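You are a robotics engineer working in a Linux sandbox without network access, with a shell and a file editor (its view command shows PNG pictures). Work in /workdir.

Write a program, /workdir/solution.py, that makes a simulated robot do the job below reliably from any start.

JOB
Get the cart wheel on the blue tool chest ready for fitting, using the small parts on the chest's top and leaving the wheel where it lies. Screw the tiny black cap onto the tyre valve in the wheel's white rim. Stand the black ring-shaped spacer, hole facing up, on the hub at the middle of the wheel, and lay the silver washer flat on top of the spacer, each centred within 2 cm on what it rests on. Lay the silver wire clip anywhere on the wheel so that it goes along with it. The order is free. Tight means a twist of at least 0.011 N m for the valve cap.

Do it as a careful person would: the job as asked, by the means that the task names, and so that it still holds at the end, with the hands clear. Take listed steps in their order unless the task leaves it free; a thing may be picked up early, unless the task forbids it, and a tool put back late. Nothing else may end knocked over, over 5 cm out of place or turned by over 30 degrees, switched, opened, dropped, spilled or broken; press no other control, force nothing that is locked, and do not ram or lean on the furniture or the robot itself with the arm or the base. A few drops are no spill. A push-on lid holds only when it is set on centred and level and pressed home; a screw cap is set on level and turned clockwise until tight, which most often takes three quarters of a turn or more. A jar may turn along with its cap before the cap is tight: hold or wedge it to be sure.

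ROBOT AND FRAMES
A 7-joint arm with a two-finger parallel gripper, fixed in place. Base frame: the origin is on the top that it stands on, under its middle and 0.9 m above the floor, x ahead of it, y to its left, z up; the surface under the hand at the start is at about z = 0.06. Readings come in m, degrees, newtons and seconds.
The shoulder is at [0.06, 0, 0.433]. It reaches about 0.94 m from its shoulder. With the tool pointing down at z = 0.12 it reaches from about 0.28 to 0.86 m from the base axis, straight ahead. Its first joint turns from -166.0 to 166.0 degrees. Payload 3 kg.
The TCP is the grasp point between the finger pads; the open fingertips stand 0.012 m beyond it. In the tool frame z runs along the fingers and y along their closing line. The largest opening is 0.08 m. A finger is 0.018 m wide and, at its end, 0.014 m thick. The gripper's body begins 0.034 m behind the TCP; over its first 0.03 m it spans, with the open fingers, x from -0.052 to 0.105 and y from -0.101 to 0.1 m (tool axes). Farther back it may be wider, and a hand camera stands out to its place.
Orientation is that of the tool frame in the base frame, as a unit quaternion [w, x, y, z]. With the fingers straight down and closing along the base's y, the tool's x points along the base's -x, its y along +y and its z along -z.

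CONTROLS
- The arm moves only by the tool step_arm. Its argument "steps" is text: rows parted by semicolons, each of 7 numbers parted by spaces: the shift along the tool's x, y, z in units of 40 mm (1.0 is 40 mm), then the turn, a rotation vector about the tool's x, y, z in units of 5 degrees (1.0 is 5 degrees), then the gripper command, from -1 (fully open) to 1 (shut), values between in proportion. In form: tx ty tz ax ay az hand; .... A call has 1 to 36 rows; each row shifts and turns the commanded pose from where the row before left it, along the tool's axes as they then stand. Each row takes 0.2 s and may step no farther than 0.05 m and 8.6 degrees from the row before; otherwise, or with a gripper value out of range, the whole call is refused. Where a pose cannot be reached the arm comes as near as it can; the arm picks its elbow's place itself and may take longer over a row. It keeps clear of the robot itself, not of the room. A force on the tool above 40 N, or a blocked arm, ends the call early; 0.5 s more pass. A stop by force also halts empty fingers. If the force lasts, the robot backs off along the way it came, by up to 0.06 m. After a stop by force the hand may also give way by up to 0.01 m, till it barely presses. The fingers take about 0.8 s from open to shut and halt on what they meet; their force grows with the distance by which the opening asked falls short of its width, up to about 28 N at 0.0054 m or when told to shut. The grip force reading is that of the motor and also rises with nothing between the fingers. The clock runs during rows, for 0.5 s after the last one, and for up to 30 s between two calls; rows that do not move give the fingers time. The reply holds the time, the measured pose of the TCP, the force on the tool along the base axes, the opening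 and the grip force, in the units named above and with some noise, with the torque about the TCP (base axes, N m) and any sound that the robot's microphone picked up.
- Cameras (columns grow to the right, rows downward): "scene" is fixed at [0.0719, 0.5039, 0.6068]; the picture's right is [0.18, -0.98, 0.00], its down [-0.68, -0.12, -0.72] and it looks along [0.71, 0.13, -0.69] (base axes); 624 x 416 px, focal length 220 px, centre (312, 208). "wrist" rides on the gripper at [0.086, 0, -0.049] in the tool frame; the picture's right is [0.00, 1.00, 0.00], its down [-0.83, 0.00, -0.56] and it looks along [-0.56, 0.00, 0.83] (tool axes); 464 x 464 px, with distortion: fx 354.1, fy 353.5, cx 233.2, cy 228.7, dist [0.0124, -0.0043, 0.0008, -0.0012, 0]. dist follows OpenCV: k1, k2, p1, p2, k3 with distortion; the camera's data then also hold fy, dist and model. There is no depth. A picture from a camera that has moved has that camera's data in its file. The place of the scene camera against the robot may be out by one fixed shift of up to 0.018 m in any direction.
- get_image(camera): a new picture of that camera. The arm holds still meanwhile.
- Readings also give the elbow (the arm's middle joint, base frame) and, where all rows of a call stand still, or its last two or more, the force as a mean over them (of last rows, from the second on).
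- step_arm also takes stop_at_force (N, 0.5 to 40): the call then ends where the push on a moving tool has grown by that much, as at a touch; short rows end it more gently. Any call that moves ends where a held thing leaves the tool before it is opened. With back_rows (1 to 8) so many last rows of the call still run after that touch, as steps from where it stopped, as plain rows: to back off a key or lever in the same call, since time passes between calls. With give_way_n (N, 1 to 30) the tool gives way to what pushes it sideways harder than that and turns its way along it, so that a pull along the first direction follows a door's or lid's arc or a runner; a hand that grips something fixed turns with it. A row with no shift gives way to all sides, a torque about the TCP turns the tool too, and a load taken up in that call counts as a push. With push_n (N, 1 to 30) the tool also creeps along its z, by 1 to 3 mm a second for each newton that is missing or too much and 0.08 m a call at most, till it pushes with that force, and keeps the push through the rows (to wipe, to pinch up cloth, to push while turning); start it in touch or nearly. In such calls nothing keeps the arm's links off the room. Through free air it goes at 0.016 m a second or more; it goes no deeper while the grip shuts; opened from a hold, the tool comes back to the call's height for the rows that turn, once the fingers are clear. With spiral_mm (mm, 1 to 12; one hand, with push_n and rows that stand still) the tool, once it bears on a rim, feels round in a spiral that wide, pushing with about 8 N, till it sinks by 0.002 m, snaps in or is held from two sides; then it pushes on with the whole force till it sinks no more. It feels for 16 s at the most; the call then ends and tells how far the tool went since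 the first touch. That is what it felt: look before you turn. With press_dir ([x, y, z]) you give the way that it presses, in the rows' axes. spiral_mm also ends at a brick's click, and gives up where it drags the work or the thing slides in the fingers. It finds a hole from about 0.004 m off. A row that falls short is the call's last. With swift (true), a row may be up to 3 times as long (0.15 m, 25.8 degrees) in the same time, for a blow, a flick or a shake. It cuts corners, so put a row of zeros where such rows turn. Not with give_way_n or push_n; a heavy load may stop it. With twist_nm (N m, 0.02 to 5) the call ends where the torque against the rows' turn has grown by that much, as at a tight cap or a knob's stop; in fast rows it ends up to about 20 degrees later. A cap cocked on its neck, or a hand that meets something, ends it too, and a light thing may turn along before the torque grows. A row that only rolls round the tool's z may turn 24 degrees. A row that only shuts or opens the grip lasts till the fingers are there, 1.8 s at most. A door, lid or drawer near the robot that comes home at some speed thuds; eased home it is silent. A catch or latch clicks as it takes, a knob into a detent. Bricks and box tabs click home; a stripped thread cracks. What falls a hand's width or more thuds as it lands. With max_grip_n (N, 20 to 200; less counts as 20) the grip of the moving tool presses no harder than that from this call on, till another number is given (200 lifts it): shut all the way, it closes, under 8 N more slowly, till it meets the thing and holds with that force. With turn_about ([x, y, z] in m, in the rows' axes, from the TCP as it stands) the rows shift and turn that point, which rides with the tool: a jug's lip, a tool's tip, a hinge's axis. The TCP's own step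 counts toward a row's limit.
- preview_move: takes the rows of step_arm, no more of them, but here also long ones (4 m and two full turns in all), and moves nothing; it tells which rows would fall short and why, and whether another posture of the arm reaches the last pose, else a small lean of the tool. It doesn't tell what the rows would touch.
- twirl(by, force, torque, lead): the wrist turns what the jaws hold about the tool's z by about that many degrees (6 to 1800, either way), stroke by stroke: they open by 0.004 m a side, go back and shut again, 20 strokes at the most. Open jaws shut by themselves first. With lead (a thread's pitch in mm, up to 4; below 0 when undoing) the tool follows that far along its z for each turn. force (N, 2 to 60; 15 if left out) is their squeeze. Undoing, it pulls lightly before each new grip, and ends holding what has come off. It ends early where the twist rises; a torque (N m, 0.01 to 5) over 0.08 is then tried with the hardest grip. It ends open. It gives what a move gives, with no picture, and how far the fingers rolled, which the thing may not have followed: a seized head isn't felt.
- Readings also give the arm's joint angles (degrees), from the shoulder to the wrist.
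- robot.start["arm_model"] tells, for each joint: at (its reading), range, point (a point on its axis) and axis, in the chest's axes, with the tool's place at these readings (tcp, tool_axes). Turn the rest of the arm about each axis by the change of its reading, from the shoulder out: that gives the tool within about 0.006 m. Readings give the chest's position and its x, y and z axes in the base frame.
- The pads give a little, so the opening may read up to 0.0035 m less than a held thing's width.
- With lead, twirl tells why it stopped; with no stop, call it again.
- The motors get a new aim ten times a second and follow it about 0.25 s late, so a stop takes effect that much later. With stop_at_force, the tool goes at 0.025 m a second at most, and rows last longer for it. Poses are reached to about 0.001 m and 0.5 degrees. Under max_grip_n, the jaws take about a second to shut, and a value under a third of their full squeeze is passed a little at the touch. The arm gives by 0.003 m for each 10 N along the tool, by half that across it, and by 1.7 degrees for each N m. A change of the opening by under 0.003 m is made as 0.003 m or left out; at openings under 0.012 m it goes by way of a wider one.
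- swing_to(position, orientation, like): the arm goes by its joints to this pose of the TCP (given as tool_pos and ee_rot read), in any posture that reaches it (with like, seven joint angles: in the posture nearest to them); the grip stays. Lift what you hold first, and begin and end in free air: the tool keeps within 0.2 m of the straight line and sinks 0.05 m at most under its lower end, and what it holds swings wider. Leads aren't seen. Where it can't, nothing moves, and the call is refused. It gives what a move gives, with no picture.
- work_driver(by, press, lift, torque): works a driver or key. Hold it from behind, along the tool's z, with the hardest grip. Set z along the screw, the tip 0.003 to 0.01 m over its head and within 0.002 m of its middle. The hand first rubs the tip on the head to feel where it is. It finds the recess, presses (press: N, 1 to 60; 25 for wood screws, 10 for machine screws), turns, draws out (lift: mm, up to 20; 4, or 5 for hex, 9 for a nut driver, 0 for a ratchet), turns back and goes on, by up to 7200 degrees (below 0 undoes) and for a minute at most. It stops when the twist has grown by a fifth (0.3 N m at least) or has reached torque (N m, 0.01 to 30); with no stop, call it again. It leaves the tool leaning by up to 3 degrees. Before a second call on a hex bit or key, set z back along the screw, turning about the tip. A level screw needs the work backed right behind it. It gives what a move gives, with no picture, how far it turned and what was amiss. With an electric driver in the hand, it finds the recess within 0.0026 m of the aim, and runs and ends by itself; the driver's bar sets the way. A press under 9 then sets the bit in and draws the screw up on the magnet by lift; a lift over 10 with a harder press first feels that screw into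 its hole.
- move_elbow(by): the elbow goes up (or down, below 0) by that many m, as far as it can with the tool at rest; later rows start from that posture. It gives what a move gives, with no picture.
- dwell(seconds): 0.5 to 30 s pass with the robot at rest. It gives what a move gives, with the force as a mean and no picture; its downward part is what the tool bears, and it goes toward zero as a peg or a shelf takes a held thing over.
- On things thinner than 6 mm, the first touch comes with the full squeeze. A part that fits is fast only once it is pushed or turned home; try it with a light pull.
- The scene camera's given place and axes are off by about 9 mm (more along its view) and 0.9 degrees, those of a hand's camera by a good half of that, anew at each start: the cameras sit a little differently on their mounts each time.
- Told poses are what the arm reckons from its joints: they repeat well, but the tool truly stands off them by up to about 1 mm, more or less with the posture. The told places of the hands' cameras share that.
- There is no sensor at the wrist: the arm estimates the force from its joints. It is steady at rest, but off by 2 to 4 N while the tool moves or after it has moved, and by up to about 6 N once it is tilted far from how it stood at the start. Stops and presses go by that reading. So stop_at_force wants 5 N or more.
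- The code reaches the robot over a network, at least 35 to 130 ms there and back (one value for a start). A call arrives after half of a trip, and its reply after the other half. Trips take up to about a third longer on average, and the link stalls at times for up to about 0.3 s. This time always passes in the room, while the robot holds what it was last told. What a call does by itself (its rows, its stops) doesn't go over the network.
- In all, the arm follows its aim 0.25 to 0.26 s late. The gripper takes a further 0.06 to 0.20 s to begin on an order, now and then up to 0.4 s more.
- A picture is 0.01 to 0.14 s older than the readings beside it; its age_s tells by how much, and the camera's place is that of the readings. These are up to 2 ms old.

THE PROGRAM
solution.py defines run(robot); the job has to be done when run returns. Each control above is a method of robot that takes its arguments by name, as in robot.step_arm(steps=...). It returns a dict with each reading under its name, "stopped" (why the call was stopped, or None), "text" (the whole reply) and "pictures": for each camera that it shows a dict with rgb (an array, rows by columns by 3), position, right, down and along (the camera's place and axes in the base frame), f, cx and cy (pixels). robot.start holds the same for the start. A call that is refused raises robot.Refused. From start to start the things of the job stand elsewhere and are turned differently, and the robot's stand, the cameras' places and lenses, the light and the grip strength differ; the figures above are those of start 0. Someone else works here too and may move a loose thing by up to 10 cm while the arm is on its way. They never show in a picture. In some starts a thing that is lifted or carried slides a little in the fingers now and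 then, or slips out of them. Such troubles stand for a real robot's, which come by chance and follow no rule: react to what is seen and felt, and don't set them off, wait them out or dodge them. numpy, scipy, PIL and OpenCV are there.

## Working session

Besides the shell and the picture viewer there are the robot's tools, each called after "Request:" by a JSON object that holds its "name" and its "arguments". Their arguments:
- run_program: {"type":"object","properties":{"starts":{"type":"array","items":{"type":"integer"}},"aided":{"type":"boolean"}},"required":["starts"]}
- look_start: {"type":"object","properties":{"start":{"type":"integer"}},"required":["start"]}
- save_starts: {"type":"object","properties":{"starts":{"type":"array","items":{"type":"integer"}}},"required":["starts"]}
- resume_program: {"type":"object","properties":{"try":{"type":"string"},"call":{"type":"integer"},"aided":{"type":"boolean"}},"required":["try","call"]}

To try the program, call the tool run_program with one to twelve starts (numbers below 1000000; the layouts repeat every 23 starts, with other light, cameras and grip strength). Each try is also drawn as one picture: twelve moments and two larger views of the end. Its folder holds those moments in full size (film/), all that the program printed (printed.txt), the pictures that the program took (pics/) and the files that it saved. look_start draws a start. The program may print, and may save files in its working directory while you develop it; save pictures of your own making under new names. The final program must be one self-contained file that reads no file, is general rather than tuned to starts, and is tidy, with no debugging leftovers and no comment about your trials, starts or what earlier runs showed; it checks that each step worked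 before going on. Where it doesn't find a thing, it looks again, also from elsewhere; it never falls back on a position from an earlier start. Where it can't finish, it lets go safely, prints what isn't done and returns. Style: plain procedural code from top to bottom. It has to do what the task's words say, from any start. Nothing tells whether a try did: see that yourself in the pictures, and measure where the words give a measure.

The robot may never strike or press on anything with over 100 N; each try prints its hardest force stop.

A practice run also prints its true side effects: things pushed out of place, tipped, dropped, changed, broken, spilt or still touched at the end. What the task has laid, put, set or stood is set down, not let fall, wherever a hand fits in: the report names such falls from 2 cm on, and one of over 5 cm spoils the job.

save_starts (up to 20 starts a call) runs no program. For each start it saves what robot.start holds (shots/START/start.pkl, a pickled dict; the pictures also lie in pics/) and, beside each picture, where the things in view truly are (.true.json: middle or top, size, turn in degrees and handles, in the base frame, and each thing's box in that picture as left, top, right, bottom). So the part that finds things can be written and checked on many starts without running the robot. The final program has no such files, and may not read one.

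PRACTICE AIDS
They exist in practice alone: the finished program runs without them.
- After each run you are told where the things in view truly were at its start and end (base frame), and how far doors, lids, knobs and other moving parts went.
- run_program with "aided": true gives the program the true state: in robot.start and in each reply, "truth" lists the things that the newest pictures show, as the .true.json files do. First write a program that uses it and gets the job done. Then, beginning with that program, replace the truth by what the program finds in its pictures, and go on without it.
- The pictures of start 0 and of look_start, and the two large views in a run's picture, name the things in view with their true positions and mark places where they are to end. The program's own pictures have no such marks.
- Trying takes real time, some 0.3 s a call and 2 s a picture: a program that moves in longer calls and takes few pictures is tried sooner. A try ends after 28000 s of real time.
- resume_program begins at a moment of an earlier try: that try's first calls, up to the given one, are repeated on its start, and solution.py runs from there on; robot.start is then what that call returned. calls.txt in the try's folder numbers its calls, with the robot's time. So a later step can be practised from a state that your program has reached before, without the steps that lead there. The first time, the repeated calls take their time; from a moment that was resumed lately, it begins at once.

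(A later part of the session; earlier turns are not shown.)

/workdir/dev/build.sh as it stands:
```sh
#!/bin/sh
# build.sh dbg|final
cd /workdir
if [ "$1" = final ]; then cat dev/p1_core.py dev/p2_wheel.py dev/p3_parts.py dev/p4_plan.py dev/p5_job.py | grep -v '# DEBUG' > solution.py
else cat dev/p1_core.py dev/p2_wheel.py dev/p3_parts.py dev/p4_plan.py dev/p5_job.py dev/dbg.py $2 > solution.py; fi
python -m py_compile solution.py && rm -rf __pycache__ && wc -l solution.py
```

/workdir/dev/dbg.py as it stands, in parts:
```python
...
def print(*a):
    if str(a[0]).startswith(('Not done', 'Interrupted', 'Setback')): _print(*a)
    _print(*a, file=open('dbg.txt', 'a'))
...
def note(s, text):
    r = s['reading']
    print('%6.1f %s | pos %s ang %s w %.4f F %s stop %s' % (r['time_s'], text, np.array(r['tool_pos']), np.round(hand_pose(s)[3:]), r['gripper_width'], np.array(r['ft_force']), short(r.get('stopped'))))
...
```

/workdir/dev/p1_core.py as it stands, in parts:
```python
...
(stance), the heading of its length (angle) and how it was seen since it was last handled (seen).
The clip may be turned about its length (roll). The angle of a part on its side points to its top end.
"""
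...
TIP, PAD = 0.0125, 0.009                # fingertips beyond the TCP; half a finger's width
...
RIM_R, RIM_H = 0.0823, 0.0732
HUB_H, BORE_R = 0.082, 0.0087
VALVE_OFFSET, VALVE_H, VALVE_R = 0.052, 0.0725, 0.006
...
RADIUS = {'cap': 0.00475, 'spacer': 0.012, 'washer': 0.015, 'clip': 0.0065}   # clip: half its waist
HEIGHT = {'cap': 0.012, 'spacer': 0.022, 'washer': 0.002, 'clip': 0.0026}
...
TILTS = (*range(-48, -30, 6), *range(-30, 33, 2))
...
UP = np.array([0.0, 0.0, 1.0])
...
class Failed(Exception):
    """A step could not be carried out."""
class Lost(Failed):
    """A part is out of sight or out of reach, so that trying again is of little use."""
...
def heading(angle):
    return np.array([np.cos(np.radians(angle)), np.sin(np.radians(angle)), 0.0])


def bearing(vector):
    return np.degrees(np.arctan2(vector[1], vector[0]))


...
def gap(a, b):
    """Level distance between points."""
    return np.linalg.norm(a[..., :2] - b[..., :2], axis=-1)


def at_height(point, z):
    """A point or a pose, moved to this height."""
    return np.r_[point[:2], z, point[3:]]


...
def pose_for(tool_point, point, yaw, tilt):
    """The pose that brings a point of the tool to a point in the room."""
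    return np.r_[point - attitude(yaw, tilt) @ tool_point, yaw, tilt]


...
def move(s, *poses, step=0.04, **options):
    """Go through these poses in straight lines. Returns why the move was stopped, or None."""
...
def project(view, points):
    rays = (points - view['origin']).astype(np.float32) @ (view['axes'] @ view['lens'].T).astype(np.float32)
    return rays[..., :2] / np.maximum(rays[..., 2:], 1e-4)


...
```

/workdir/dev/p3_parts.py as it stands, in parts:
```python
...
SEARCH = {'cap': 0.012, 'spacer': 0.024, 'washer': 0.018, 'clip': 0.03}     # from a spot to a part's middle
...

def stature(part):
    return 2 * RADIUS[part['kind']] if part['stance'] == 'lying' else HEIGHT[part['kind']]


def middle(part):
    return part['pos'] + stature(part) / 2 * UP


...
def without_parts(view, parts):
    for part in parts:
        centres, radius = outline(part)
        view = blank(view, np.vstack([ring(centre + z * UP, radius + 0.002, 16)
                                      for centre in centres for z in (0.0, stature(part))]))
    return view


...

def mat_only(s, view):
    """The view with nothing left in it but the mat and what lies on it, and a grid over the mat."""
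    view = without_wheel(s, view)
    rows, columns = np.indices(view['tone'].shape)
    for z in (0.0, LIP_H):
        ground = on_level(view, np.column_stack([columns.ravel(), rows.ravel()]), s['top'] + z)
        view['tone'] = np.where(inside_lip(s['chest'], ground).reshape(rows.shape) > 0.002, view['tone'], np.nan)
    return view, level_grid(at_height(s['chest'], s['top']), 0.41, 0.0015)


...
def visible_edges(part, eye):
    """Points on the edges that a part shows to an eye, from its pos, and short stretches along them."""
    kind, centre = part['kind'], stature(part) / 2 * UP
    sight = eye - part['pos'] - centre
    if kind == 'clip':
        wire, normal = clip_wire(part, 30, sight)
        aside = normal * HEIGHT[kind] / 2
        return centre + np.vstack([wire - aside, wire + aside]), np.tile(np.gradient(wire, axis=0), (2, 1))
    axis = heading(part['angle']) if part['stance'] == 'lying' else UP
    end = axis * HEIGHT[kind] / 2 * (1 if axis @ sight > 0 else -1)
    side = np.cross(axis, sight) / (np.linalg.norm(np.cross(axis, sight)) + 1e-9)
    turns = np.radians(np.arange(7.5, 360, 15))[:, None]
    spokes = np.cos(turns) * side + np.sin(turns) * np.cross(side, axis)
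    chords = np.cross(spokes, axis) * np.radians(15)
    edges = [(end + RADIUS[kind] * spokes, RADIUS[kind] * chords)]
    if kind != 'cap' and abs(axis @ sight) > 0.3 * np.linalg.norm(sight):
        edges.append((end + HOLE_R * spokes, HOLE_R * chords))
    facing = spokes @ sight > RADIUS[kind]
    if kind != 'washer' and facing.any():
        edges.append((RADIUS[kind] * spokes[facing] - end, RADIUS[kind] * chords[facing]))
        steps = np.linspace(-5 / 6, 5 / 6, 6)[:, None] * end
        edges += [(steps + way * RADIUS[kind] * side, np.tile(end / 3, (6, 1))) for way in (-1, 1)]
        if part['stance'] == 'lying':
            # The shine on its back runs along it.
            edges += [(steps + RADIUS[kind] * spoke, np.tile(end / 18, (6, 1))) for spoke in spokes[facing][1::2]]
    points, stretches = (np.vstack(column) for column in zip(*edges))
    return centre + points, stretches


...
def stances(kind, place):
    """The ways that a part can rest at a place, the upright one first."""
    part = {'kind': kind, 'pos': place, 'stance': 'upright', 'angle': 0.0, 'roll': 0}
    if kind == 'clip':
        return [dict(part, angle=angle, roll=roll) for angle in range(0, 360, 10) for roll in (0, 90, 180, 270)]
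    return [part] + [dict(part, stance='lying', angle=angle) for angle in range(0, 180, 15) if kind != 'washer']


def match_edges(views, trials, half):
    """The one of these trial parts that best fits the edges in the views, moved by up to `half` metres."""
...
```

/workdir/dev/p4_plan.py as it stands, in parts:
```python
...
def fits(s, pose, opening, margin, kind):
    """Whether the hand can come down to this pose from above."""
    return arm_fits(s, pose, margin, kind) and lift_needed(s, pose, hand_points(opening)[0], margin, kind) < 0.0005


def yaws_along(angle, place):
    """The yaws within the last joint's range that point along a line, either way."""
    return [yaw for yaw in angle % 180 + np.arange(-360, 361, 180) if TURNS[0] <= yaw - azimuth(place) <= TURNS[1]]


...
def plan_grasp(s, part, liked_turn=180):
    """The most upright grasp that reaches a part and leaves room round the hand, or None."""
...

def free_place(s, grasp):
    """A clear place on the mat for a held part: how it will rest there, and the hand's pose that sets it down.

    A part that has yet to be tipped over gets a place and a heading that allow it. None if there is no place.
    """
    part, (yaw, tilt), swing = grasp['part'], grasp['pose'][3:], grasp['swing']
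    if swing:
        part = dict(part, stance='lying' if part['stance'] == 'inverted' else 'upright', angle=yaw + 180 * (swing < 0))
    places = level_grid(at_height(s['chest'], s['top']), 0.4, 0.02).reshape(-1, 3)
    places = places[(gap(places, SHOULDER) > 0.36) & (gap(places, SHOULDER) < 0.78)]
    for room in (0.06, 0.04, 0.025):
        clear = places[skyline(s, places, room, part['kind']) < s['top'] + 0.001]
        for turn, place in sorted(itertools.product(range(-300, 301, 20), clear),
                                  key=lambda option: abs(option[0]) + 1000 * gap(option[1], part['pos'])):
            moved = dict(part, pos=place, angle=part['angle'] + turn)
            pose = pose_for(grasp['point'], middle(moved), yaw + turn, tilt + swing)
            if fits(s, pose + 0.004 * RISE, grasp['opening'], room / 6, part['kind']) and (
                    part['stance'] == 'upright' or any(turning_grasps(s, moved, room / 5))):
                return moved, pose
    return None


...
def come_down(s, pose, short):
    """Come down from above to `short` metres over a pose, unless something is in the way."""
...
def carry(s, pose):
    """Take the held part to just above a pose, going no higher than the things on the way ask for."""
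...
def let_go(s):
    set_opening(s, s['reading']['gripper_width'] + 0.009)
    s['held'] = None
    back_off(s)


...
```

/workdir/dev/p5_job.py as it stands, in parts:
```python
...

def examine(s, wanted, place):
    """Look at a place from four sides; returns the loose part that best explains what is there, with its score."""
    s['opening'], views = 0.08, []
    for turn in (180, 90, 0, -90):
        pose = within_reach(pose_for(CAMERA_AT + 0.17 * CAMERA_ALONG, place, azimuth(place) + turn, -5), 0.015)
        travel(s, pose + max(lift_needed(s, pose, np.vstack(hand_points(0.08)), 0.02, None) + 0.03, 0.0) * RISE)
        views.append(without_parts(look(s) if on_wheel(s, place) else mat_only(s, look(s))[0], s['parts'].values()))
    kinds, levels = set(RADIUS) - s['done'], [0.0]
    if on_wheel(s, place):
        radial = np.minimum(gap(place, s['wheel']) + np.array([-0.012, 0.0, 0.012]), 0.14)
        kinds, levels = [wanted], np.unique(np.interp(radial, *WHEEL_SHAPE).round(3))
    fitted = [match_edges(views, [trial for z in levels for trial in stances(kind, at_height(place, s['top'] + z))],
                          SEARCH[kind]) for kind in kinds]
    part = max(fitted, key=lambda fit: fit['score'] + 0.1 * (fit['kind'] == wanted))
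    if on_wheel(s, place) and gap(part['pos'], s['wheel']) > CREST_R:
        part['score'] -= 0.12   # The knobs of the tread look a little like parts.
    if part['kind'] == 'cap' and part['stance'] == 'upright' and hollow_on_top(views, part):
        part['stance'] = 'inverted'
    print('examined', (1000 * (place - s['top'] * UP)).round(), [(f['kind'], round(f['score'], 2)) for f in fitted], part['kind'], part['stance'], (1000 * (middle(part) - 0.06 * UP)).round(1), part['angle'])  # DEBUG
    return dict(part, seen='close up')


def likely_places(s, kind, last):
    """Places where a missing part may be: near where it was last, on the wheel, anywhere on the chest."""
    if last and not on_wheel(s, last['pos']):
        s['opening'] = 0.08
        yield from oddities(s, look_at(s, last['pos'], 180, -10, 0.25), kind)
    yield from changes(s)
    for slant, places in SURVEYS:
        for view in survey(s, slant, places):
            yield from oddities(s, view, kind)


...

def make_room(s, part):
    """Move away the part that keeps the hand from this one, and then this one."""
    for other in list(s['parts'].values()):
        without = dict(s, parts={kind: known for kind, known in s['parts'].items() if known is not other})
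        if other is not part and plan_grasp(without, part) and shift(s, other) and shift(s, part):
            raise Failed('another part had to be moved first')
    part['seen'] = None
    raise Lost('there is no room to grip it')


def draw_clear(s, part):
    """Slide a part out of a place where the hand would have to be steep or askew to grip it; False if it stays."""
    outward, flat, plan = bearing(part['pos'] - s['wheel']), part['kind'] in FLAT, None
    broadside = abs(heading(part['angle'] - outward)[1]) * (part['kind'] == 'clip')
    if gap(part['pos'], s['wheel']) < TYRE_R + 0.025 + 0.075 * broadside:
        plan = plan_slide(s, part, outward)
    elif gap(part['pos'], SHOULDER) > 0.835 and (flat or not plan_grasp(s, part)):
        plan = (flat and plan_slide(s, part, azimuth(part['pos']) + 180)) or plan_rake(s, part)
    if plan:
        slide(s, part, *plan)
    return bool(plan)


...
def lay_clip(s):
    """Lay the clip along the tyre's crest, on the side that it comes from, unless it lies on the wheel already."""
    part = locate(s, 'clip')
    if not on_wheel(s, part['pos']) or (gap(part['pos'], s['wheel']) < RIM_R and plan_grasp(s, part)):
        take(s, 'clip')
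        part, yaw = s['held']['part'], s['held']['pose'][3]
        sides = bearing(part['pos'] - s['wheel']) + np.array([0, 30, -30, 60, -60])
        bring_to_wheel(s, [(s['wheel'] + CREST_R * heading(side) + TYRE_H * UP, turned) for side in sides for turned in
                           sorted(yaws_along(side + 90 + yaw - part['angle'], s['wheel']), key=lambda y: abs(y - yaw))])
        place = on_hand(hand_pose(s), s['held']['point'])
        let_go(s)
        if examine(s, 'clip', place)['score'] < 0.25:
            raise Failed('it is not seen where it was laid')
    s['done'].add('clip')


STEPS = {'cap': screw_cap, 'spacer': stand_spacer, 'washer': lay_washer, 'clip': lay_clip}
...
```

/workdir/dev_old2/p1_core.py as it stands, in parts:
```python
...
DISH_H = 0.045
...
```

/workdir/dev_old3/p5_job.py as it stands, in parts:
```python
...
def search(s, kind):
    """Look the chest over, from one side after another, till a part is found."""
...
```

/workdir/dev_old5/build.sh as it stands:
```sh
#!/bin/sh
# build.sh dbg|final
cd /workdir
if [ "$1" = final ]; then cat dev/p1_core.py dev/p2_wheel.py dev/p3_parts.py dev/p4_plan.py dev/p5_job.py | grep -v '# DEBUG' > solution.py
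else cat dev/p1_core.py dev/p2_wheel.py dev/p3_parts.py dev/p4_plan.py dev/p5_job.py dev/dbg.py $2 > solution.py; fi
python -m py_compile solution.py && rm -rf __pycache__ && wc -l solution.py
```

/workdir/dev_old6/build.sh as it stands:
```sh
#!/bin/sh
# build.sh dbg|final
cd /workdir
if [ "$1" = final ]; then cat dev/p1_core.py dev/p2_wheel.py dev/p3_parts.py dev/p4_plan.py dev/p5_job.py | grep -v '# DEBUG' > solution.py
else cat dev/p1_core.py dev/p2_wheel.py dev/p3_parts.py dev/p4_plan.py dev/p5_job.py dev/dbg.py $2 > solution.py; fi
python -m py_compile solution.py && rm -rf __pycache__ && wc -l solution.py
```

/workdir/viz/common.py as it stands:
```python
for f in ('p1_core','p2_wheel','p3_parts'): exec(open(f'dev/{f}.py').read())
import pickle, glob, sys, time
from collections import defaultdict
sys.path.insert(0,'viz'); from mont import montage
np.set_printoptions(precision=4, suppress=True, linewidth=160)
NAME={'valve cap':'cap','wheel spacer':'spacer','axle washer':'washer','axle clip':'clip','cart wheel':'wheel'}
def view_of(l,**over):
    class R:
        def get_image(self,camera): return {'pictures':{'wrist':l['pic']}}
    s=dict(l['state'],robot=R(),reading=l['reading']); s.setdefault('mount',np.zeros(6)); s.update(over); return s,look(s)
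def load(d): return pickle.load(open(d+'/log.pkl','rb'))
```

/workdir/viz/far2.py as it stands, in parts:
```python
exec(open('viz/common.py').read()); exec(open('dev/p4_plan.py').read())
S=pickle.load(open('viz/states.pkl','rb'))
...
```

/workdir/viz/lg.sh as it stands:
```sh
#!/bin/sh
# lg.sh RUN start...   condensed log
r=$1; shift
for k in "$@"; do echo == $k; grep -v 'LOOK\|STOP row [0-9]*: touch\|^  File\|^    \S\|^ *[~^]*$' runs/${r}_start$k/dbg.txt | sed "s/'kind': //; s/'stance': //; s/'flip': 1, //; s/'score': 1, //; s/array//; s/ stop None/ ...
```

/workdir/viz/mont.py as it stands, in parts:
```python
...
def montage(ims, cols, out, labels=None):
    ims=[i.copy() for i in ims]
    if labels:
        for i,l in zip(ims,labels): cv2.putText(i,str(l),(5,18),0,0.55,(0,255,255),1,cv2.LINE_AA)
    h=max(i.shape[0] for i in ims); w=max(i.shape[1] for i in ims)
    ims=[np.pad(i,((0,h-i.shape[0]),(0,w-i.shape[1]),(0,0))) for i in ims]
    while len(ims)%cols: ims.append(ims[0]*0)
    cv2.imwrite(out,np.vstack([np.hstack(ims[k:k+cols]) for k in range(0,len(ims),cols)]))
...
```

View /workdir/runs/048_start344/film.png

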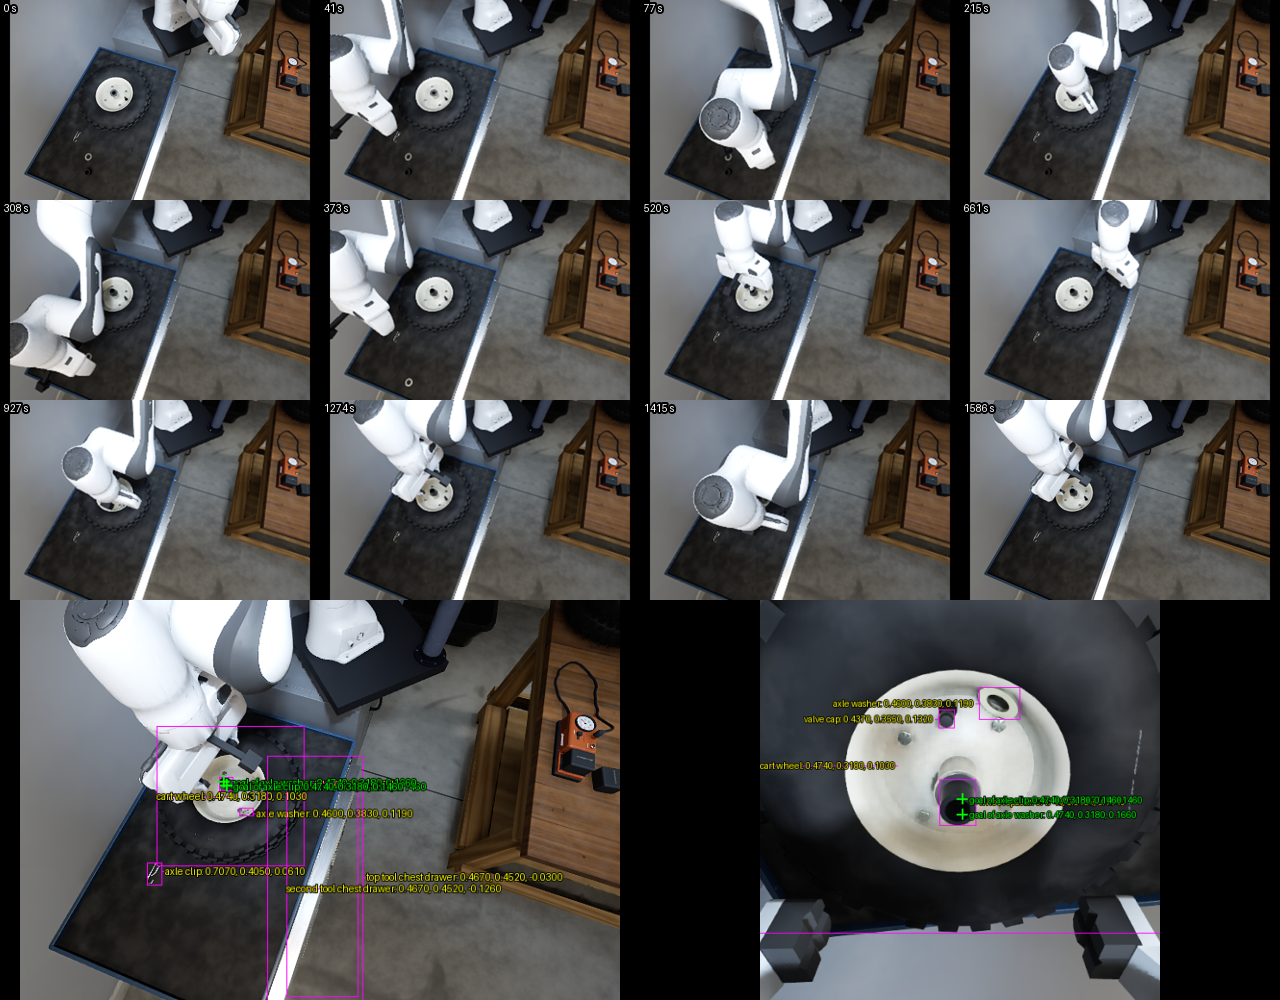

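```bash
cd /workdir; cat > viz/slips.py <<'E'
import glob,re,sys,numpy as np
kind=sys.argv[1]
for f in sorted(glob.glob('runs/0[2-9]*/dbg.txt')):
    L=open(f).read().splitlines()
    for i,l in enumerate(L):
        if 'FAILED '+kind in l and ('left the tool' in l or any('INJECT at' in x for x in L[i-3:i])):
            g=[x for x in L[:i] if 'gripped' in x][-1:]
            seen=[re.search(kind+r'\[[^]]*\]/\d+/-?\d+',x).group(0) for x in L[i:] if x.startswith('SEEN') and kind+'[' in x]
            p=lambda x: re.search(r'pos (\[[^]]*\]) ang (\[[^]]*\]) w (\S*)',x).groups()
            v=lambda x: np.array(x.strip('[]').split(),float)
            if not g or not seen: continue
            end=v(seen[-1][len(kind):].split('/')[0]); a=v(p(g[0])[0]); b=v(p(l)[0]); c=v(seen[0][len(kind):].split('/')[0])
            print(f[5:-8], 'INJ' if any('INJECT at' in x for x in L[i-3:i]) else 'nat', 'tilt',v(p(g[0])[1])[1],'w',p(g[0])[2], re.findall(r'row \d+',l)[:1], 'went %.0f z %.3f'%(1000*np.hypot(*(b-a)[:2]),b[2]), 'fell at %.0f h %d tilt %s'%(np.hypot(*(c-1000*a)[:2]),c[2],seen[0].split('/')[1]), 'end h',end[2])
E
python viz/slips.py washer; python viz/slips.py clip | grep nat;  python viz/slips.py cap | grep nat; grep -h 'Setback with the washer: a' runs/0{34,40,41,45}*/printed.txt
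```

```text
023_start46 nat tilt -6.0 w 0.0270 ['row 12'] went 309 z 0.186 fell at 307 h 106 tilt 180 end h 106.0
024_start55 INJ tilt -0.0 w 0.0266 [] went 285 z 0.184 fell at 104 h 1 tilt 0 end h 1.0
024_start55 nat tilt 26.0 w 0.0265 ['row 2'] went 0 z 0.150 fell at 25 h 1 tilt 0 end h 1.0
024_start59 INJ tilt -0.0 w 0.0266 [] went 311 z 0.184 fell at 137 h 1 tilt 0 end h 1.0
024_start61 INJ tilt 0.0 w 0.0269 [] went 344 z 0.183 fell at 236 h 86 tilt 0 end h 106.0
024_start63 INJ tilt -0.0 w 0.0281 [] went 281 z 0.184 fell at 87 h 1 tilt 180 end h 106.0
024_start64 INJ tilt 0.0 w 0.0287 [] went 261 z 0.184 fell at 198 h 56 tilt 33 end h 106.0
024_start68 INJ tilt -8.0 w 0.0267 ['row 2'] went 22 z 0.098 fell at 6 h 1 tilt 0 end h 106.0
024_start71 INJ tilt -28.0 w 0.0265 [] went 338 z 0.186 fell at 298 h 48 tilt 0 end h 106.0
026_start93 nat tilt -2.0 w 0.0267 ['row 10'] went 239 z 0.173 fell at 358 h 106 tilt 180 end h 106.0
026_start94 nat tilt -28.0 w 0.0266 ['row 4'] went 56 z 0.109 fell at 16 h 1 tilt 0 end h 106.0
031_start117 INJ tilt -14.0 w 0.0264 [] went 307 z 0.185 fell at 66 h 1 tilt 0 end h 106.0
031_start118 INJ tilt -6.0 w 0.0269 [] went 333 z 0.184 fell at 100 h 1 tilt 0 end h 106.0
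031_start119 INJ tilt -0.0 w 0.0271 [] went 352 z 0.183 fell at 129 h 1 tilt 0 end h 106.0
031_start122 INJ tilt -10.0 w 0.0266 [] went 300 z 0.185 fell at 66 h 1 tilt 0 end h 106.0
031_start122 nat tilt 0.0 w 0.0270 ['row 4'] went 34 z 0.138 fell at 1 h 1 tilt 0 end h 106.0
031_start125 INJ tilt -0.0 w 0.0268 [] went 291 z 0.183 fell at 47 h 1 tilt 0 end h 106.0
031_start126 INJ tilt -4.0 w 0.0286 [] went 349 z 0.183 fell at 139 h 1 tilt 0 end h 106.0
031_start129 INJ tilt 0.0 w 0.0286 [] went 261 z 0.184 fell at 39 h 1 tilt 0 end h 106.0
031_start135 INJ tilt -0.0 w 0.0285 [] went 265 z 0.185 fell at 72 h 1 tilt 180 end h 106.0
032_start117 INJ tilt -10.0 w 0.0267 [] went 296 z 0.187 fell at 36 h 1 tilt 0 end h 106.0
032_start118 INJ tilt -0.0 w 0.0286 [] went 288 z 0.183 fell at 33 h 1 tilt 0 end h 106.0
032_start122 INJ tilt -0.0 w 0.0285 [] went 258 z 0.185 fell at 13 h 1 tilt 0 end h 106.0
032_start126 INJ tilt -4.0 w 0.0286 [] went 349 z 0.186 fell at 111 h 1 tilt 0 end h 106.0
032_start129 INJ tilt 0.0 w 0.0286 [] went 262 z 0.184 fell at 4 h 1 tilt 0 end h 106.0
032_start130 INJ tilt 0.0 w 0.0267 [] went 344 z 0.186 fell at 103 h 1 tilt 0 end h 106.0
032_start131 INJ tilt 0.0 w 0.0270 [] went 275 z 0.185 fell at 10 h 1 tilt 0 end h 106.0
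032_start132 INJ tilt -0.0 w 0.0279 [] went 279 z 0.184 fell at 72 h 1 tilt 0 end h 106.0
032_start133 INJ tilt -0.0 w 0.0288 [] went 262 z 0.184 fell at 68 h 1 tilt 0 end h 106.0
032_start134 INJ tilt -10.0 w 0.0267 [] went 352 z 0.185 fell at 164 h 1 tilt 0 end h 106.0
035_start208 nat tilt -2.0 w 0.0269 ['row 13'] went 355 z 0.185 fell at 328 h 48 tilt 180 end h 106.0
039_start256 nat tilt -4.0 w 0.0270 ['row 5'] went 90 z 0.131 fell at 47 h 4 tilt 9 end h 106.0
039_start258 nat tilt -12.0 w 0.0267 ['row 2'] went 23 z 0.095 fell at 5 h 1 tilt 0 end h 106.0
044_start323 nat tilt -2.0 w 0.0266 ['row 4'] went 67 z 0.111 fell at 14 h 1 tilt 0 end h 106.0
044_start331 nat tilt 0.0 w 0.0269 ['row 11'] went 261 z 0.184 fell at 224 h 48 tilt 0 end h 106.0
044_start332 nat tilt 0.0 w 0.0269 ['row 5'] went 106 z 0.155 fell at 64 h 1 tilt 0 end h 106.0
047_start207 nat tilt -4.0 w 0.0267 ['row 9'] went 195 z 0.175 fell at 122 h 1 tilt 0 end h 106.0
047_start207 nat tilt 16.0 w 0.0264 ['row 9'] went 201 z 0.188 fell at 164 h 48 tilt 0 end h 106.0
047_start344 nat tilt -8.0 w 0.0269 ['row 11'] went 284 z 0.184 fell at 243 h 48 tilt 180 end h 106.0
048_start344 nat tilt -18.0 w 0.0288 ['row 12'] went 317 z 0.186 fell at 283 h 59 tilt 129 end h 59.0
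023_start30 nat tilt 4.0 w 0.0115 ['row 8'] went 42 z 0.153 fell at 17 h 1 tilt 90 end h 86.0
026_start94 nat tilt 0.0 w 0.0119 ['row 5'] went 27 z 0.112 fell at 5 h 1 tilt 90 end h 86.0
032_start130 nat tilt 18.0 w 0.0115 ['row 7'] went 133 z 0.166 fell at 33 h 1 tilt 90 end h 86.0
Setback with the washer: a move was stopped in row 4: the held thing left the tool.
Setback with the washer: a move was stopped in row 5: the held thing left the tool.
Setback with the washer: a move was stopped in row 5: the held thing left the tool.
Setback with the washer: a move was stopped in row 9: the held thing left the tool.
Setback with the washer: a move was stopped in row 6: the held thing left the tool.
```

```bash
cd /workdir && python - <<'E'
def sub(f,a,b):
    t=open(f).read(); assert t.count(a)==1,(f,a); open(f,'w').write(t.replace(a,b))
sub('dev/p1_core.py',"The clip may be turned about its length (roll). The angle of a part on its side points to its top end.",
 "The angle of a part on its side points to its top end. The clip may be turned about its length, and\nthe washer may lean on something (roll).")
sub('dev/p1_core.py',"HUB_H, BORE_R = 0.082, 0.0087","HUB_H, BORE_R, DISH_H = 0.082, 0.0087, 0.047")
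sub('dev/p3_parts.py','''def stature(part):
    return 2 * RADIUS[part['kind']] if part['stance'] == 'lying' else HEIGHT[part['kind']]
''','''def part_axis(part):
    lean = np.radians(90 if part['stance'] == 'lying' else part['roll'] * (part['kind'] == 'washer'))
    return np.sin(lean) * heading(part['angle']) + np.cos(lean) * UP


def stature(part):
    axis = part_axis(part)
    return 2 * RADIUS[part['kind']] * np.hypot(*axis[:2]) + HEIGHT[part['kind']] * axis[2]
''')
sub('dev/p3_parts.py',"    axis = heading(part['angle']) if part['stance'] == 'lying' else UP\n","    axis = part_axis(part)\n")
t=open('dev/p5_job.py').read(); print(t[t.index('def examine'):t.index('def likely_places')]); print(t[t.index('def make_room'):t.index('def draw_clear')])
E
```

```text
def examine(s, wanted, place):
    """Look at a place from four sides; returns the loose part that best explains what is there, with its score."""
    s['opening'], views = 0.08, []
    for turn in (180, 90, 0, -90):
        pose = within_reach(pose_for(CAMERA_AT + 0.17 * CAMERA_ALONG, place, azimuth(place) + turn, -5), 0.015)
        travel(s, pose + max(lift_needed(s, pose, np.vstack(hand_points(0.08)), 0.02, None) + 0.03, 0.0) * RISE)
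        views.append(without_parts(look(s) if on_wheel(s, place) else mat_only(s, look(s))[0], s['parts'].values()))
    kinds, levels = set(RADIUS) - s['done'], [0.0]
    if on_wheel(s, place):
        radial = np.minimum(gap(place, s['wheel']) + np.array([-0.012, 0.0, 0.012]), 0.14)
        kinds, levels = [wanted], np.unique(np.interp(radial, *WHEEL_SHAPE).round(3))
    fitted = [match_edges(views, [trial for z in levels for trial in stances(kind, at_height(place, s['top'] + z))],
                          SEARCH[kind]) for kind in kinds]
    part = max(fitted, key=lambda fit: fit['score'] + 0.1 * (fit['kind'] == wanted))
    if on_wheel(s, place) and gap(part['pos'], s['wheel']) > CREST_R:
        part['score'] -= 0.12   # The knobs of the tread look a little like parts.
    if part['kind'] == 'cap' and part['stance'] == 'upright' and hollow_on_top(views, part):
        part['stance'] = 'inverted'
    print('examined', (1000 * (place - s['top'] * UP)).round(), [(f['kind'], round(f['score'], 2)) for f in fitted], part['kind'], part['stance'], (1000 * (middle(part) - 0.06 * UP)).round(1), part['angle'])  # DEBUG
    return dict(part, seen='close up')



def make_room(s, part):
    """Move away the part that keeps the hand from this one, and then this one."""
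    for other in list(s['parts'].values()):
        without = dict(s, parts={kind: known for kind, known in s['parts'].items() if known is not other})
        if other is not part and plan_grasp(without, part) and shift(s, other) and shift(s, part):
            raise Failed('another part had to be moved first')
    part['seen'] = None
    raise Lost('there is no room to grip it')
```

```bash
cd /workdir && python - <<'E'
def sub(f,a,b):
    t=open(f).read(); assert t.count(a)==1,(f,a); open(f,'w').write(t.replace(a,b))
sub('dev/p5_job.py','''    fitted = [match_edges(views, [trial for z in levels for trial in stances(kind, at_height(place, s['top'] + z))],
                          SEARCH[kind]) for kind in kinds]
''','''    trials = {kind: [trial for z in levels for trial in stances(kind, at_height(place, s['top'] + z))]
              for kind in kinds}
    if wanted == 'washer' and in_dish(s, place):
        trials[wanted] += [dict(trials[wanted][0], angle=angle, roll=roll)
                           for angle in range(0, 360, 15) for roll in range(20, 81, 10)]
    fitted = [match_edges(views, trials[kind], SEARCH[kind]) for kind in kinds]
''')
sub('dev/p5_job.py',"part['angle'])  # DEBUG\n    return dict(part, seen='close up')","part['angle'], part['roll'])  # DEBUG\n    return dict(part, seen='close up')")
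sub('dev/p3_parts.py','''def mat_only(s, view):''','''def in_dish(s, point):
    return gap(point, s['wheel']) < RIM_R


def mat_only(s, view):''')
sub('dev/p5_job.py',"(gap(part['pos'], s['wheel']) < RIM_R and plan_grasp(s, part))","(in_dish(s, part['pos']) and plan_grasp(s, part))")
sub('dev/p5_job.py','''    """Move away the part that keeps the hand from this one, and then this one."""''',
 '''    """Move away the part that keeps the hand from this one, and then this one; else push it along the dish."""''')
sub('dev/p5_job.py','''    part['seen'] = None
    raise Lost('there is no room to grip it')
''','''    part['seen'] = None
    poses = in_dish(s, part['pos']) and plan_sweep(s, part)
    if not poses:
        raise Lost('there is no room to grip it')
    print('sweep', poses[0], poses[-1])  # DEBUG
    s['opening'] = 0.0
    come_down(s, poses[0], 0.0)
    move(s, *poses, step=0.003, stop_at_force=6)
    note(s, 'swept')  # DEBUG
    raise Failed('it had to be pushed clear first')
''')
sub('dev/p4_plan.py','''def free_place(s, grasp):''','''def plan_sweep(s, part):
    """Poses in which the shut fingers push a part round the floor of the wheel's dish, or None."""
    side, radial = bearing(part['pos'] - s['wheel']), gap(part['pos'], s['wheel'])
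    for length, inward, tilt, way, yaw in itertools.product((0.035, 0.02), (0.002, 0.005, -0.004, 0.008, -0.01),
                                                            sorted(TILTS, key=abs), (-1, 1),
                                                            yaws_along(side, part['pos'])):
        radius, tip = radial - inward, (TIP + PAD * abs(np.tan(np.radians(tilt)))) * UP
        turns = way * np.degrees((np.linspace(0.0, length, 6) - RADIUS[part['kind']] - 0.018) / radius)
        poses = [pose_for(tip, s['wheel'] + radius * heading(side + turn) + (DISH_H + 0.001) * UP, yaw + turn, tilt)
                 for turn in turns]
        if all(fits(s, pose, 0.002, 0.001, part['kind']) for pose in poses):
            return poses
    return None


def free_place(s, grasp):''')
E
cat > viz/lean.py <<'E'
exec(open('viz/common.py').read()); exec(open('dev/p4_plan.py').read())
for d in ('048_start344','024_start64','047_start344','047_start207','044_start331','035_start208'):
    L=load('runs/'+d)
    for i,l in enumerate(L[:-3]):
        w=[t for t in l['truth'] if t['name']=='axle washer']
        if all(m['tag']=='examine' for m in L[i:i+4]) and L[i-1]['tag']!='examine' and w and .1<w[0]['centre'][2]<.13:
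            try: views=[without_parts(view_of(m)[1],[dict({'roll':0},**p) for p in m['state']['parts'].values()]) for m in L[i:i+4]]
            except Exception as e: print(d,e); break
            s=dict(l['state'],blocked=[]); s['parts']={k:dict({'roll':0},**p) for k,p in s['parts'].items()}
            c=np.array(w[0]['centre']); flat=stances('washer',at_height(c+[.004,-.003,0],s['top']+DISH_H))
            t=time.time(); a=match_edges(views,flat,.018); b=match_edges(views,flat+[dict(flat[0],angle=an,roll=r) for an in range(0,360,15) for r in range(20,81,10)],.018)
            print(d,i,'true',c,w[0]['tilt'],'r %.3f'%gap(c,s['wheel']),'flat %.2f'%a['score'],'lean %.2f'%b['score'],middle(b),b['roll'],b['angle'],bearing(c-s['wheel']).round(),'%.1fs'%(time.time()-t))
            t=time.time(); g=plan_grasp(s,b); print('   grasp',g and (g['pose'],g['point'],g['opening']),'%.1fs'%(time.time()-t))
            t=time.time(); p=plan_sweep(s,b); print('   sweep',p and (p[0],p[-1]),'%.1fs'%(time.time()-t))
            break
E
python viz/lean.py
```

```text
048_start344 33 true [0.46  0.383 0.119] 129 r 0.066 flat 0.19 lean 0.61 [0.4602 0.3825 0.1189] 50 270 102.0 1.0s
   grasp None 12.1s
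   sweep (array([ 0.4931,  0.3783,  0.1206, 71.8966,  2.    ]), array([  0.4588,   0.3797,   0.1206, 103.3493,   2.    ])) 0.0s
024_start64 61 true [ 0.509 -0.023  0.116] 33 r 0.063 flat 0.24 lean 0.66 [ 0.4988 -0.009   0.1151] 30 180 -6.0 1.0s
   grasp (array([ 0.4988, -0.009 ,  0.1192,  8.8249,  0.    ]), array([0.    , 0.    , 0.0041]), 0.04) 0.3s
   sweep (array([ 0.4825,  0.0199,  0.1202, 44.6428,  0.    ]), array([ 0.497 , -0.0113,  0.1202,  5.3007,  0.    ])) 0.0s
047_start344 35 true [0.506 0.347 0.108] 180 r 0.044 flat 0.19 lean 0.31 [0.4918 0.3287 0.117 ] 40 70 42.0 1.0s
   grasp None 11.7s
   sweep None 0.6s
047_start207 44 true [0.51  0.304 0.108] 0 r 0.036 flat 0.61 lean 0.61 [0.51   0.3047 0.109 ] 0 -7.0 45.0 1.0s
   grasp (array([ 0.5166,  0.3092,  0.1205, 34.1067,  0.    ]), array([0.008 , 0.    , 0.0115]), 0.036) 3.0s
   sweep (array([ 0.4827,  0.3205,  0.1224, 92.3957, -6.    ]), array([ 0.5152,  0.3072,  0.1224, 43.071 , -6.    ])) 0.2s
044_start331 36 true [0.477 0.311 0.108] 0 r 0.058 flat 0.49 lean 0.49 [0.477  0.3107 0.108 ] 0 -7.0 62.0 0.9s
   grasp (array([ 0.475 ,  0.3062,  0.1195, 66.6936,  0.    ]), array([-0.005 ,  0.    ,  0.0115]), 0.036) 1.8s
   sweep (array([ 0.4442,  0.3154,  0.1205, 95.5809,  0.    ]), array([ 0.4778,  0.308 ,  0.1205, 59.4817,  0.    ])) 0.0s
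035_start208 33 true [ 0.516 -0.041  0.108] 180 r 0.031 flat 0.67 lean 0.67 [ 0.516  -0.0398  0.1083] 0 -7.0 11.0 0.9s
   grasp None 11.0s
   sweep (array([ 0.5073, -0.0104,  0.1217, 59.5552, -6.    ]), array([ 0.5219, -0.0247,  0.1217, 31.6478, -6.    ])) 0.6s
```

```bash
cd /workdir && W=160 sh viz/lg.sh 047 344 | grep -A14 'FAILED washer' | grep -v 'wheel check\|Setback\|^feel'| sed 's/ \(clip\|cap\|spacer\)\[[^]]*\]\/[0-9]*\/-\?[0-9]*//g'; W=160 sh viz/lg.sh 024 64 | grep -A22 'FAILED washer' | grep -v 'wheel check\|Setback\|^feel'| sed 's/ \(clip\|cap\|spacer\)\[[^]]*\]\/[0-9]*\/-\?[0-9]*//g'
cat > viz/t.py <<'E'
exec(open('viz/common.py').read())
ims=[];labs=[]
for d,i,c in (('047_start344',35,[.506,.347,.108]),('024_start64',61,[.505,-.016,.116]),('048_start344',33,[.46,.383,.119])):
    L=load('runs/'+d); c=np.array(c)
    for k in range(i,i+4):
        v=view_of(L[k])[1]; cx,cy=project(v,c[None])[0].astype(int); h=90
        im=np.pad(v['rgb'],((h,h),(h,h),(0,0)))[cy:cy+2*h,cx:cx+2*h,::-1]
        ims.append(cv2.resize(im.clip(0,255).astype(np.uint8),(270,270),interpolation=cv2.INTER_CUBIC)); labs.append('%s %d'%(d[:3],k))
        print(d,k,[(t['centre'],t['tilt']) for t in L[k]['truth'] if t['name']=='axle washer'])
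montage(ims,4,'viz/m.png',labs)
E
python viz/t.py
```

```text
 337.2 FAILED washer a move was stopped in row 11: the held thing left the tool | pos [0.4756 0.3202 0.1845] ang [219.  -8.] w 0.0000 stop row 11: the held thin
SEEN 30 review t=343 washer[506 347  48]/180/-163
review {'cap', 'spacer'} True spacer 0.71 [0.0008 0.001  0.    ] washer 0.43 [0.0007 0.003  0.022 ]
changes [(([-0.086 , -0.11  ,  0.0823]), array([0.0684], dtype=float32)), (array([0.024, 0.032, 0.047]), array([0.0585], dtype=float32)), (array([0.034, 0.02 , 
SEEN 35 examine t=369 washer[506 347  48]/180/-163
examined [387. 208.  82.] [('washer', -0.01)] washer upright [379.9 201.7  82.6] -7.0
SEEN 39 examine t=395 washer[506 347  48]/180/-163
examined [497. 350.  47.] [('washer', 0.72)] washer upright [505.9 347.2  47.6] -7.0
shift washer [ 0.5056  0.3468  0.12   47.9048 -6.    ] 0 [-0.0018  0.      0.0122] 0.03 -> [ 0.6375  0.4991  0.073  47.9048 -6.    ]
 421.1 gripped | pos [0.5057 0.3473 0.1201] ang [48. -6.] w 0.0269
 426.9 touch 0.0001 | pos [0.6374 0.4994 0.0731] ang [48. -6.] w 0.0269 stop row 6: touch
 542.9 FAILED washer it is not in the fingers | pos [ 0.4464 -0.016   0.1838] ang [177.   0.] w 0.0397
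SEEN 56 review t=550 washer[509 -23  56]/33/-54
review {'spacer', 'cap'} True spacer 0.71 [0.0002 0.0005 0.    ] washer 0.40 [0.    0.002 0.022]
SEEN 61 examine t=577 washer[509 -23  56]/33/-54
SEEN 63 examine t=585 washer[509 -23  56]/33/-54
examined [609. -42.   0.] [('washer', 0.08), ('clip', 0.13)] washer upright [616.3 -46.    0.7] -7.0
SEEN 67 examine t=608 washer[509 -23  56]/33/-54
examined [604.  27.   0.] [('washer', 0.07), ('clip', 0.16)] washer upright [586.   21.5   0.7] -7.0
changes [(([ 0.053, -0.011,  0.047]), array([0.1311], dtype=float32)), (array([ 0.067, -0.005,  0.047]), array([0.1283], dtype=float32)), (array([ 0.156, -0.011
SEEN 71 examine t=631 washer[509 -23  56]/33/-54
examined [499. -27.  47.] [('washer', 0.31)] washer upright [506.5 -26.   47.7] -7.0
shift washer [  0.5011  -0.0247   0.1201 -13.3275  -6.    ] 0 [-0.0068  0.      0.0117] 0.03 -> [  0.6929  -0.0407   0.0731 -13.3275  -6.    ]
 649.7 gripped | pos [ 0.5014 -0.0248  0.1221] ang [-14.  -6.] w 0.0000
 649.7 FAILED washer it is not in the fingers | pos [ 0.5014 -0.0248  0.1221] ang [-14.  -6.] w 0.0000
SEEN 73 review t=662 washer[507 -24  48]/0/-49
review {'spacer', 'cap'} True spacer 0.70 [0.0003 0.0005 0.    ] washer 0.39 [-0.0005  0.0025  0.022 ]
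changes [(([ 0.051, -0.015,  0.047]), array([0.0776], dtype=float32)), (array([ 0.157 , -0.012 ,  0.0692]), array([0.0673], dtype=float32)), (array([-0.142 , -0
SEEN 77 examine t=684 washer[507 -24  48]/0/-49
SEEN 79 examine t=692 washer[507 -24  48]/0/-49
examined [497. -31.  47.] [('washer', 0.45)] washer upright [506.2 -24.2  47.7] -7.0
shift washer [ 0.501  -0.0239  0.1198 -3.1053 -4.    ] 0 [-0.0061  0.      0.0117] 0.03 -> [ 0.693  -0.0617  0.0728 -3.1053 -4.    ]
 711.3 gripped | pos [ 0.5015 -0.0237  0.1198] ang [-3. -4.] w 0.0287
 717.0 touch 0.0003 | pos [ 0.6941 -0.0618  0.0731] ang [-3. -4.] w 0.0266 stop row 5: touch
SEEN 82 examine t=728 washer[706 -62   1]/0/-71
SEEN 83 examine t=732 washer[706 -62   1]/0/-71
examined [705. -63.   0.] [('washer', 0.88), ('clip', 0.2)] washer upright [705.  -62.5   0.7] -7.0
 760.6 gripped | pos [ 0.7045 -0.0627  0.0721] ang [174.  -0.] w 0.0270
 765.9 touch 0.0002 | pos [ 0.4466 -0.0157  0.1764] ang [174.  -0.] w 0.0270 stop row 6: touch
SEEN 87 review t=774 washer[448 -16 106]/0/-72
047_start344 35 [([0.506, 0.347, 0.108], 180)]Traceback (most recent call last):
  File "/workdir/viz/t.py", line 8, in <module>
    ims.append(cv2.resize(im.clip(0,255).astype(np.uint8),(270,270),interpolation=cv2.INTER_CUBIC)); labs.append('%s %d'%(d[:3],k))
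               ~~~~~~~~~~^^^^^^^^^^^^^^^^^^^^^^^^^^^^^^^^^^^^^^^^^^^^^^^^^^^^^^^^^^^^^^^^^^^^^^^^^
cv2.error: OpenCV(4.12.0) /io/opencv/modules/imgproc/src/resize.cpp:4208: error: (-215:Assertion failed) !ssize.empty() in function 'resize'
```

View /workdir/viz/m.png

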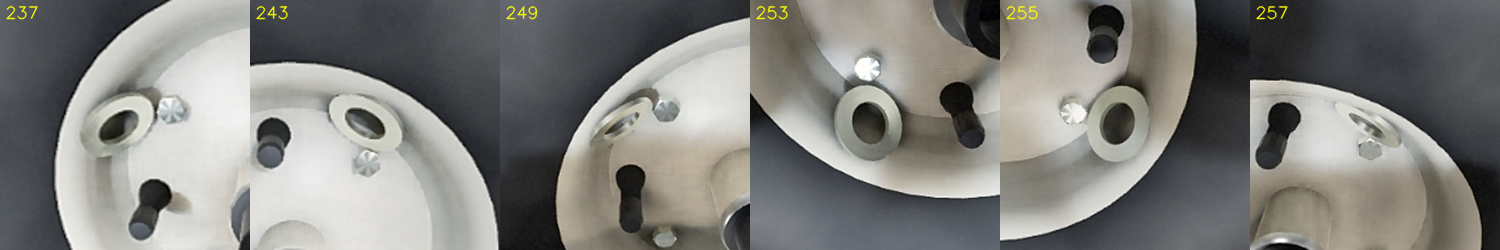

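```bash
cd /workdir && cat > viz/lean.py <<'E'
exec(open('viz/common.py').read()); exec(open('dev/p4_plan.py').read())
def group(L,i):
    views=[without_parts(view_of(m)[1],[dict({'roll':0},**p) for p in m['state']['parts'].values() if p['kind']!='washer']) for m in L[i:i+4]]
    s=dict(L[i]['state'],blocked=[]); s['parts']={k:dict({'roll':0},**p) for k,p in s['parts'].items()}
    return s,views
def both(s,views,c):
    flat=stances('washer',at_height(c,s['top']+DISH_H))
    return match_edges(views,flat,.018),match_edges(views,flat+[dict(flat[0],angle=an,roll=r) for an in range(0,360,15) for r in range(20,81,10)],.018)
for d,i,c in (('024_start64',69,[.499,-.027,.1]),('024_start64',77,[.497,-.031,.1]),('047_start344',39,[.497,.35,.1])):
    L=load('runs/'+d)
    while L[i]['tag']!='examine' or L[i+3]['tag']!='examine': i+=1 if L[i]['tag']!='examine' else -1
    s,views=group(L,i); a,b=both(s,views,np.array(c))
    print(d,i,[(t['centre'],t['tilt']) for t in L[i]['truth'] if t['name']=='axle washer'],'flat %.2f'%a['score'],'lean %.2f'%b['score'],middle(b),b['roll'],b['angle'])
rng=np.random.default_rng(0)
for d in sorted(glob.glob('runs/044_*'))[:8]:
    L=load(d); idx=[i for i in range(len(L)-3) if all(m['tag']=='review' for m in L[i:i+4])]
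    s,views=group(L,idx[-1]); out=[]
    for ang in range(0,360,45):
        a,b=both(s,views,s['wheel']+rng.uniform(.03,.07)*heading(ang)); out.append('%.2f/%.2f(%d)'%(a['score'],b['score'],b['roll']))
    print(d[5:],*out,flush=True)
E
python viz/lean.py
```

```text
024_start64 69 [([0.509, -0.023, 0.116], 33)] flat 0.31 lean 0.54 [ 0.5085 -0.023   0.1151] 30 183
024_start64 77 [([0.507, -0.024, 0.108], 0)] flat 0.45 lean 0.45 [ 0.5062 -0.0243  0.1077] 0 -7.0
047_start344 39 [([0.506, 0.347, 0.108], 180)] flat 0.72 lean 0.72 [0.5058 0.3472 0.1076] 0 -7.0
044_start317 0.14/0.41(60) 0.23/0.45(60) 0.16/0.42(80) 0.23/0.42(80) 0.09/0.41(80) 0.17/0.48(50) 0.10/0.20(50) 0.13/0.46(80)
044_start321 0.12/0.29(80) 0.11/0.52(70) 0.21/0.45(80) 0.19/0.40(60) 0.13/0.44(80) 0.21/0.39(70) 0.15/0.37(80) 0.09/0.38(80)
044_start323 0.16/0.51(70) 0.21/0.44(60) 0.11/0.35(70) 0.13/0.30(70) 0.12/0.39(80) 0.20/0.37(70) 0.08/0.34(80) 0.13/0.43(80)
044_start324 0.10/0.28(80) 0.11/0.38(60) 0.16/0.46(50) 0.13/0.53(70) 0.10/0.28(80) 0.07/0.35(80) 0.14/0.33(60) 0.07/0.24(70)
044_start325 0.10/0.37(70) 0.16/0.51(70) 0.19/0.36(80) 0.19/0.34(70) 0.09/0.21(80) 0.10/0.51(70) 0.08/0.41(80) 0.12/0.30(70)
044_start326 0.17/0.36(60) 0.20/0.42(70) 0.20/0.30(70) 0.13/0.34(80) 0.11/0.25(70) 0.10/0.43(70) 0.10/0.27(70) 0.10/0.34(80)
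044_start327 0.15/0.37(70) 0.13/0.54(70) 0.20/0.45(80) 0.16/0.31(80) 0.13/0.42(80) 0.20/0.36(80) 0.14/0.33(70) 0.16/0.36(70)
044_start328 0.14/0.26(60) 0.13/0.52(70) 0.18/0.38(60) 0.10/0.31(70) 0.11/0.18(80) 0.11/0.36(80) 0.15/0.36(80) 0.12/0.37(80)
```

```bash
cd /workdir && python - <<'E'
def sub(f,a,b):
    t=open(f).read(); assert t.count(a)==1,(f,a); open(f,'w').write(t.replace(a,b))
sub('dev/p5_job.py','''    trials = {kind: [trial for z in levels for trial in stances(kind, at_height(place, s['top'] + z))]
              for kind in kinds}
    if wanted == 'washer' and in_dish(s, place):
        trials[wanted] += [dict(trials[wanted][0], angle=angle, roll=roll)
                           for angle in range(0, 360, 15) for roll in range(20, 81, 10)]
    fitted = [match_edges(views, trials[kind], SEARCH[kind]) for kind in kinds]
''','''    fitted = [match_edges(views, [trial for z in levels for trial in stances(kind, at_height(place, s['top'] + z))],
                          SEARCH[kind]) for kind in kinds]
    if wanted == 'washer' and in_dish(s, place):
        washer = stances(wanted, at_height(place, s['top'] + DISH_H))[0]
        fitted.append(match_edges(views, [dict(washer, angle=angle, roll=roll) for angle in range(0, 360, 15)
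                                          for roll in range(20, 81, 10)], SEARCH[wanted]))
        fitted[-1]['score'] -= 0.25   # The edges of the dish look a little like a leaning washer.
''')
E
cat > dev/x14.py <<'E'


# injection: let the washer go over the dish's wall, the hub or the valve, three times
STEPS.pop('cap'); STEPS.pop('clip')
_bring, COUNT = bring_to_wheel, [0]
def bring_to_wheel(s, places):
    if s['held']['part']['kind'] == 'washer' and COUNT[0] < 3:
        COUNT[0] += 1
        rng = np.random.default_rng(int(abs(s['mount'][0]) * 1e7) + COUNT[0])
        r = rng.uniform(0.066, 0.074) if COUNT[0] != 2 else rng.uniform(0.024, 0.03)
        grasp = s['held']
        point = s['wheel'] + r * heading(rng.uniform(0, 360)) + (0.085 if r > 0.05 else 0.11) * UP
        pose = pose_for(grasp['point'], point, grasp['pose'][3], grasp['pose'][4])
        carry(s, pose)
        print('INJECT', r)
        let_go(s)
        raise Failed('injected')
    _bring(s, places)
E
sh dev/build.sh dbg dev/x14.py
```

```text
1556 solution.py
```

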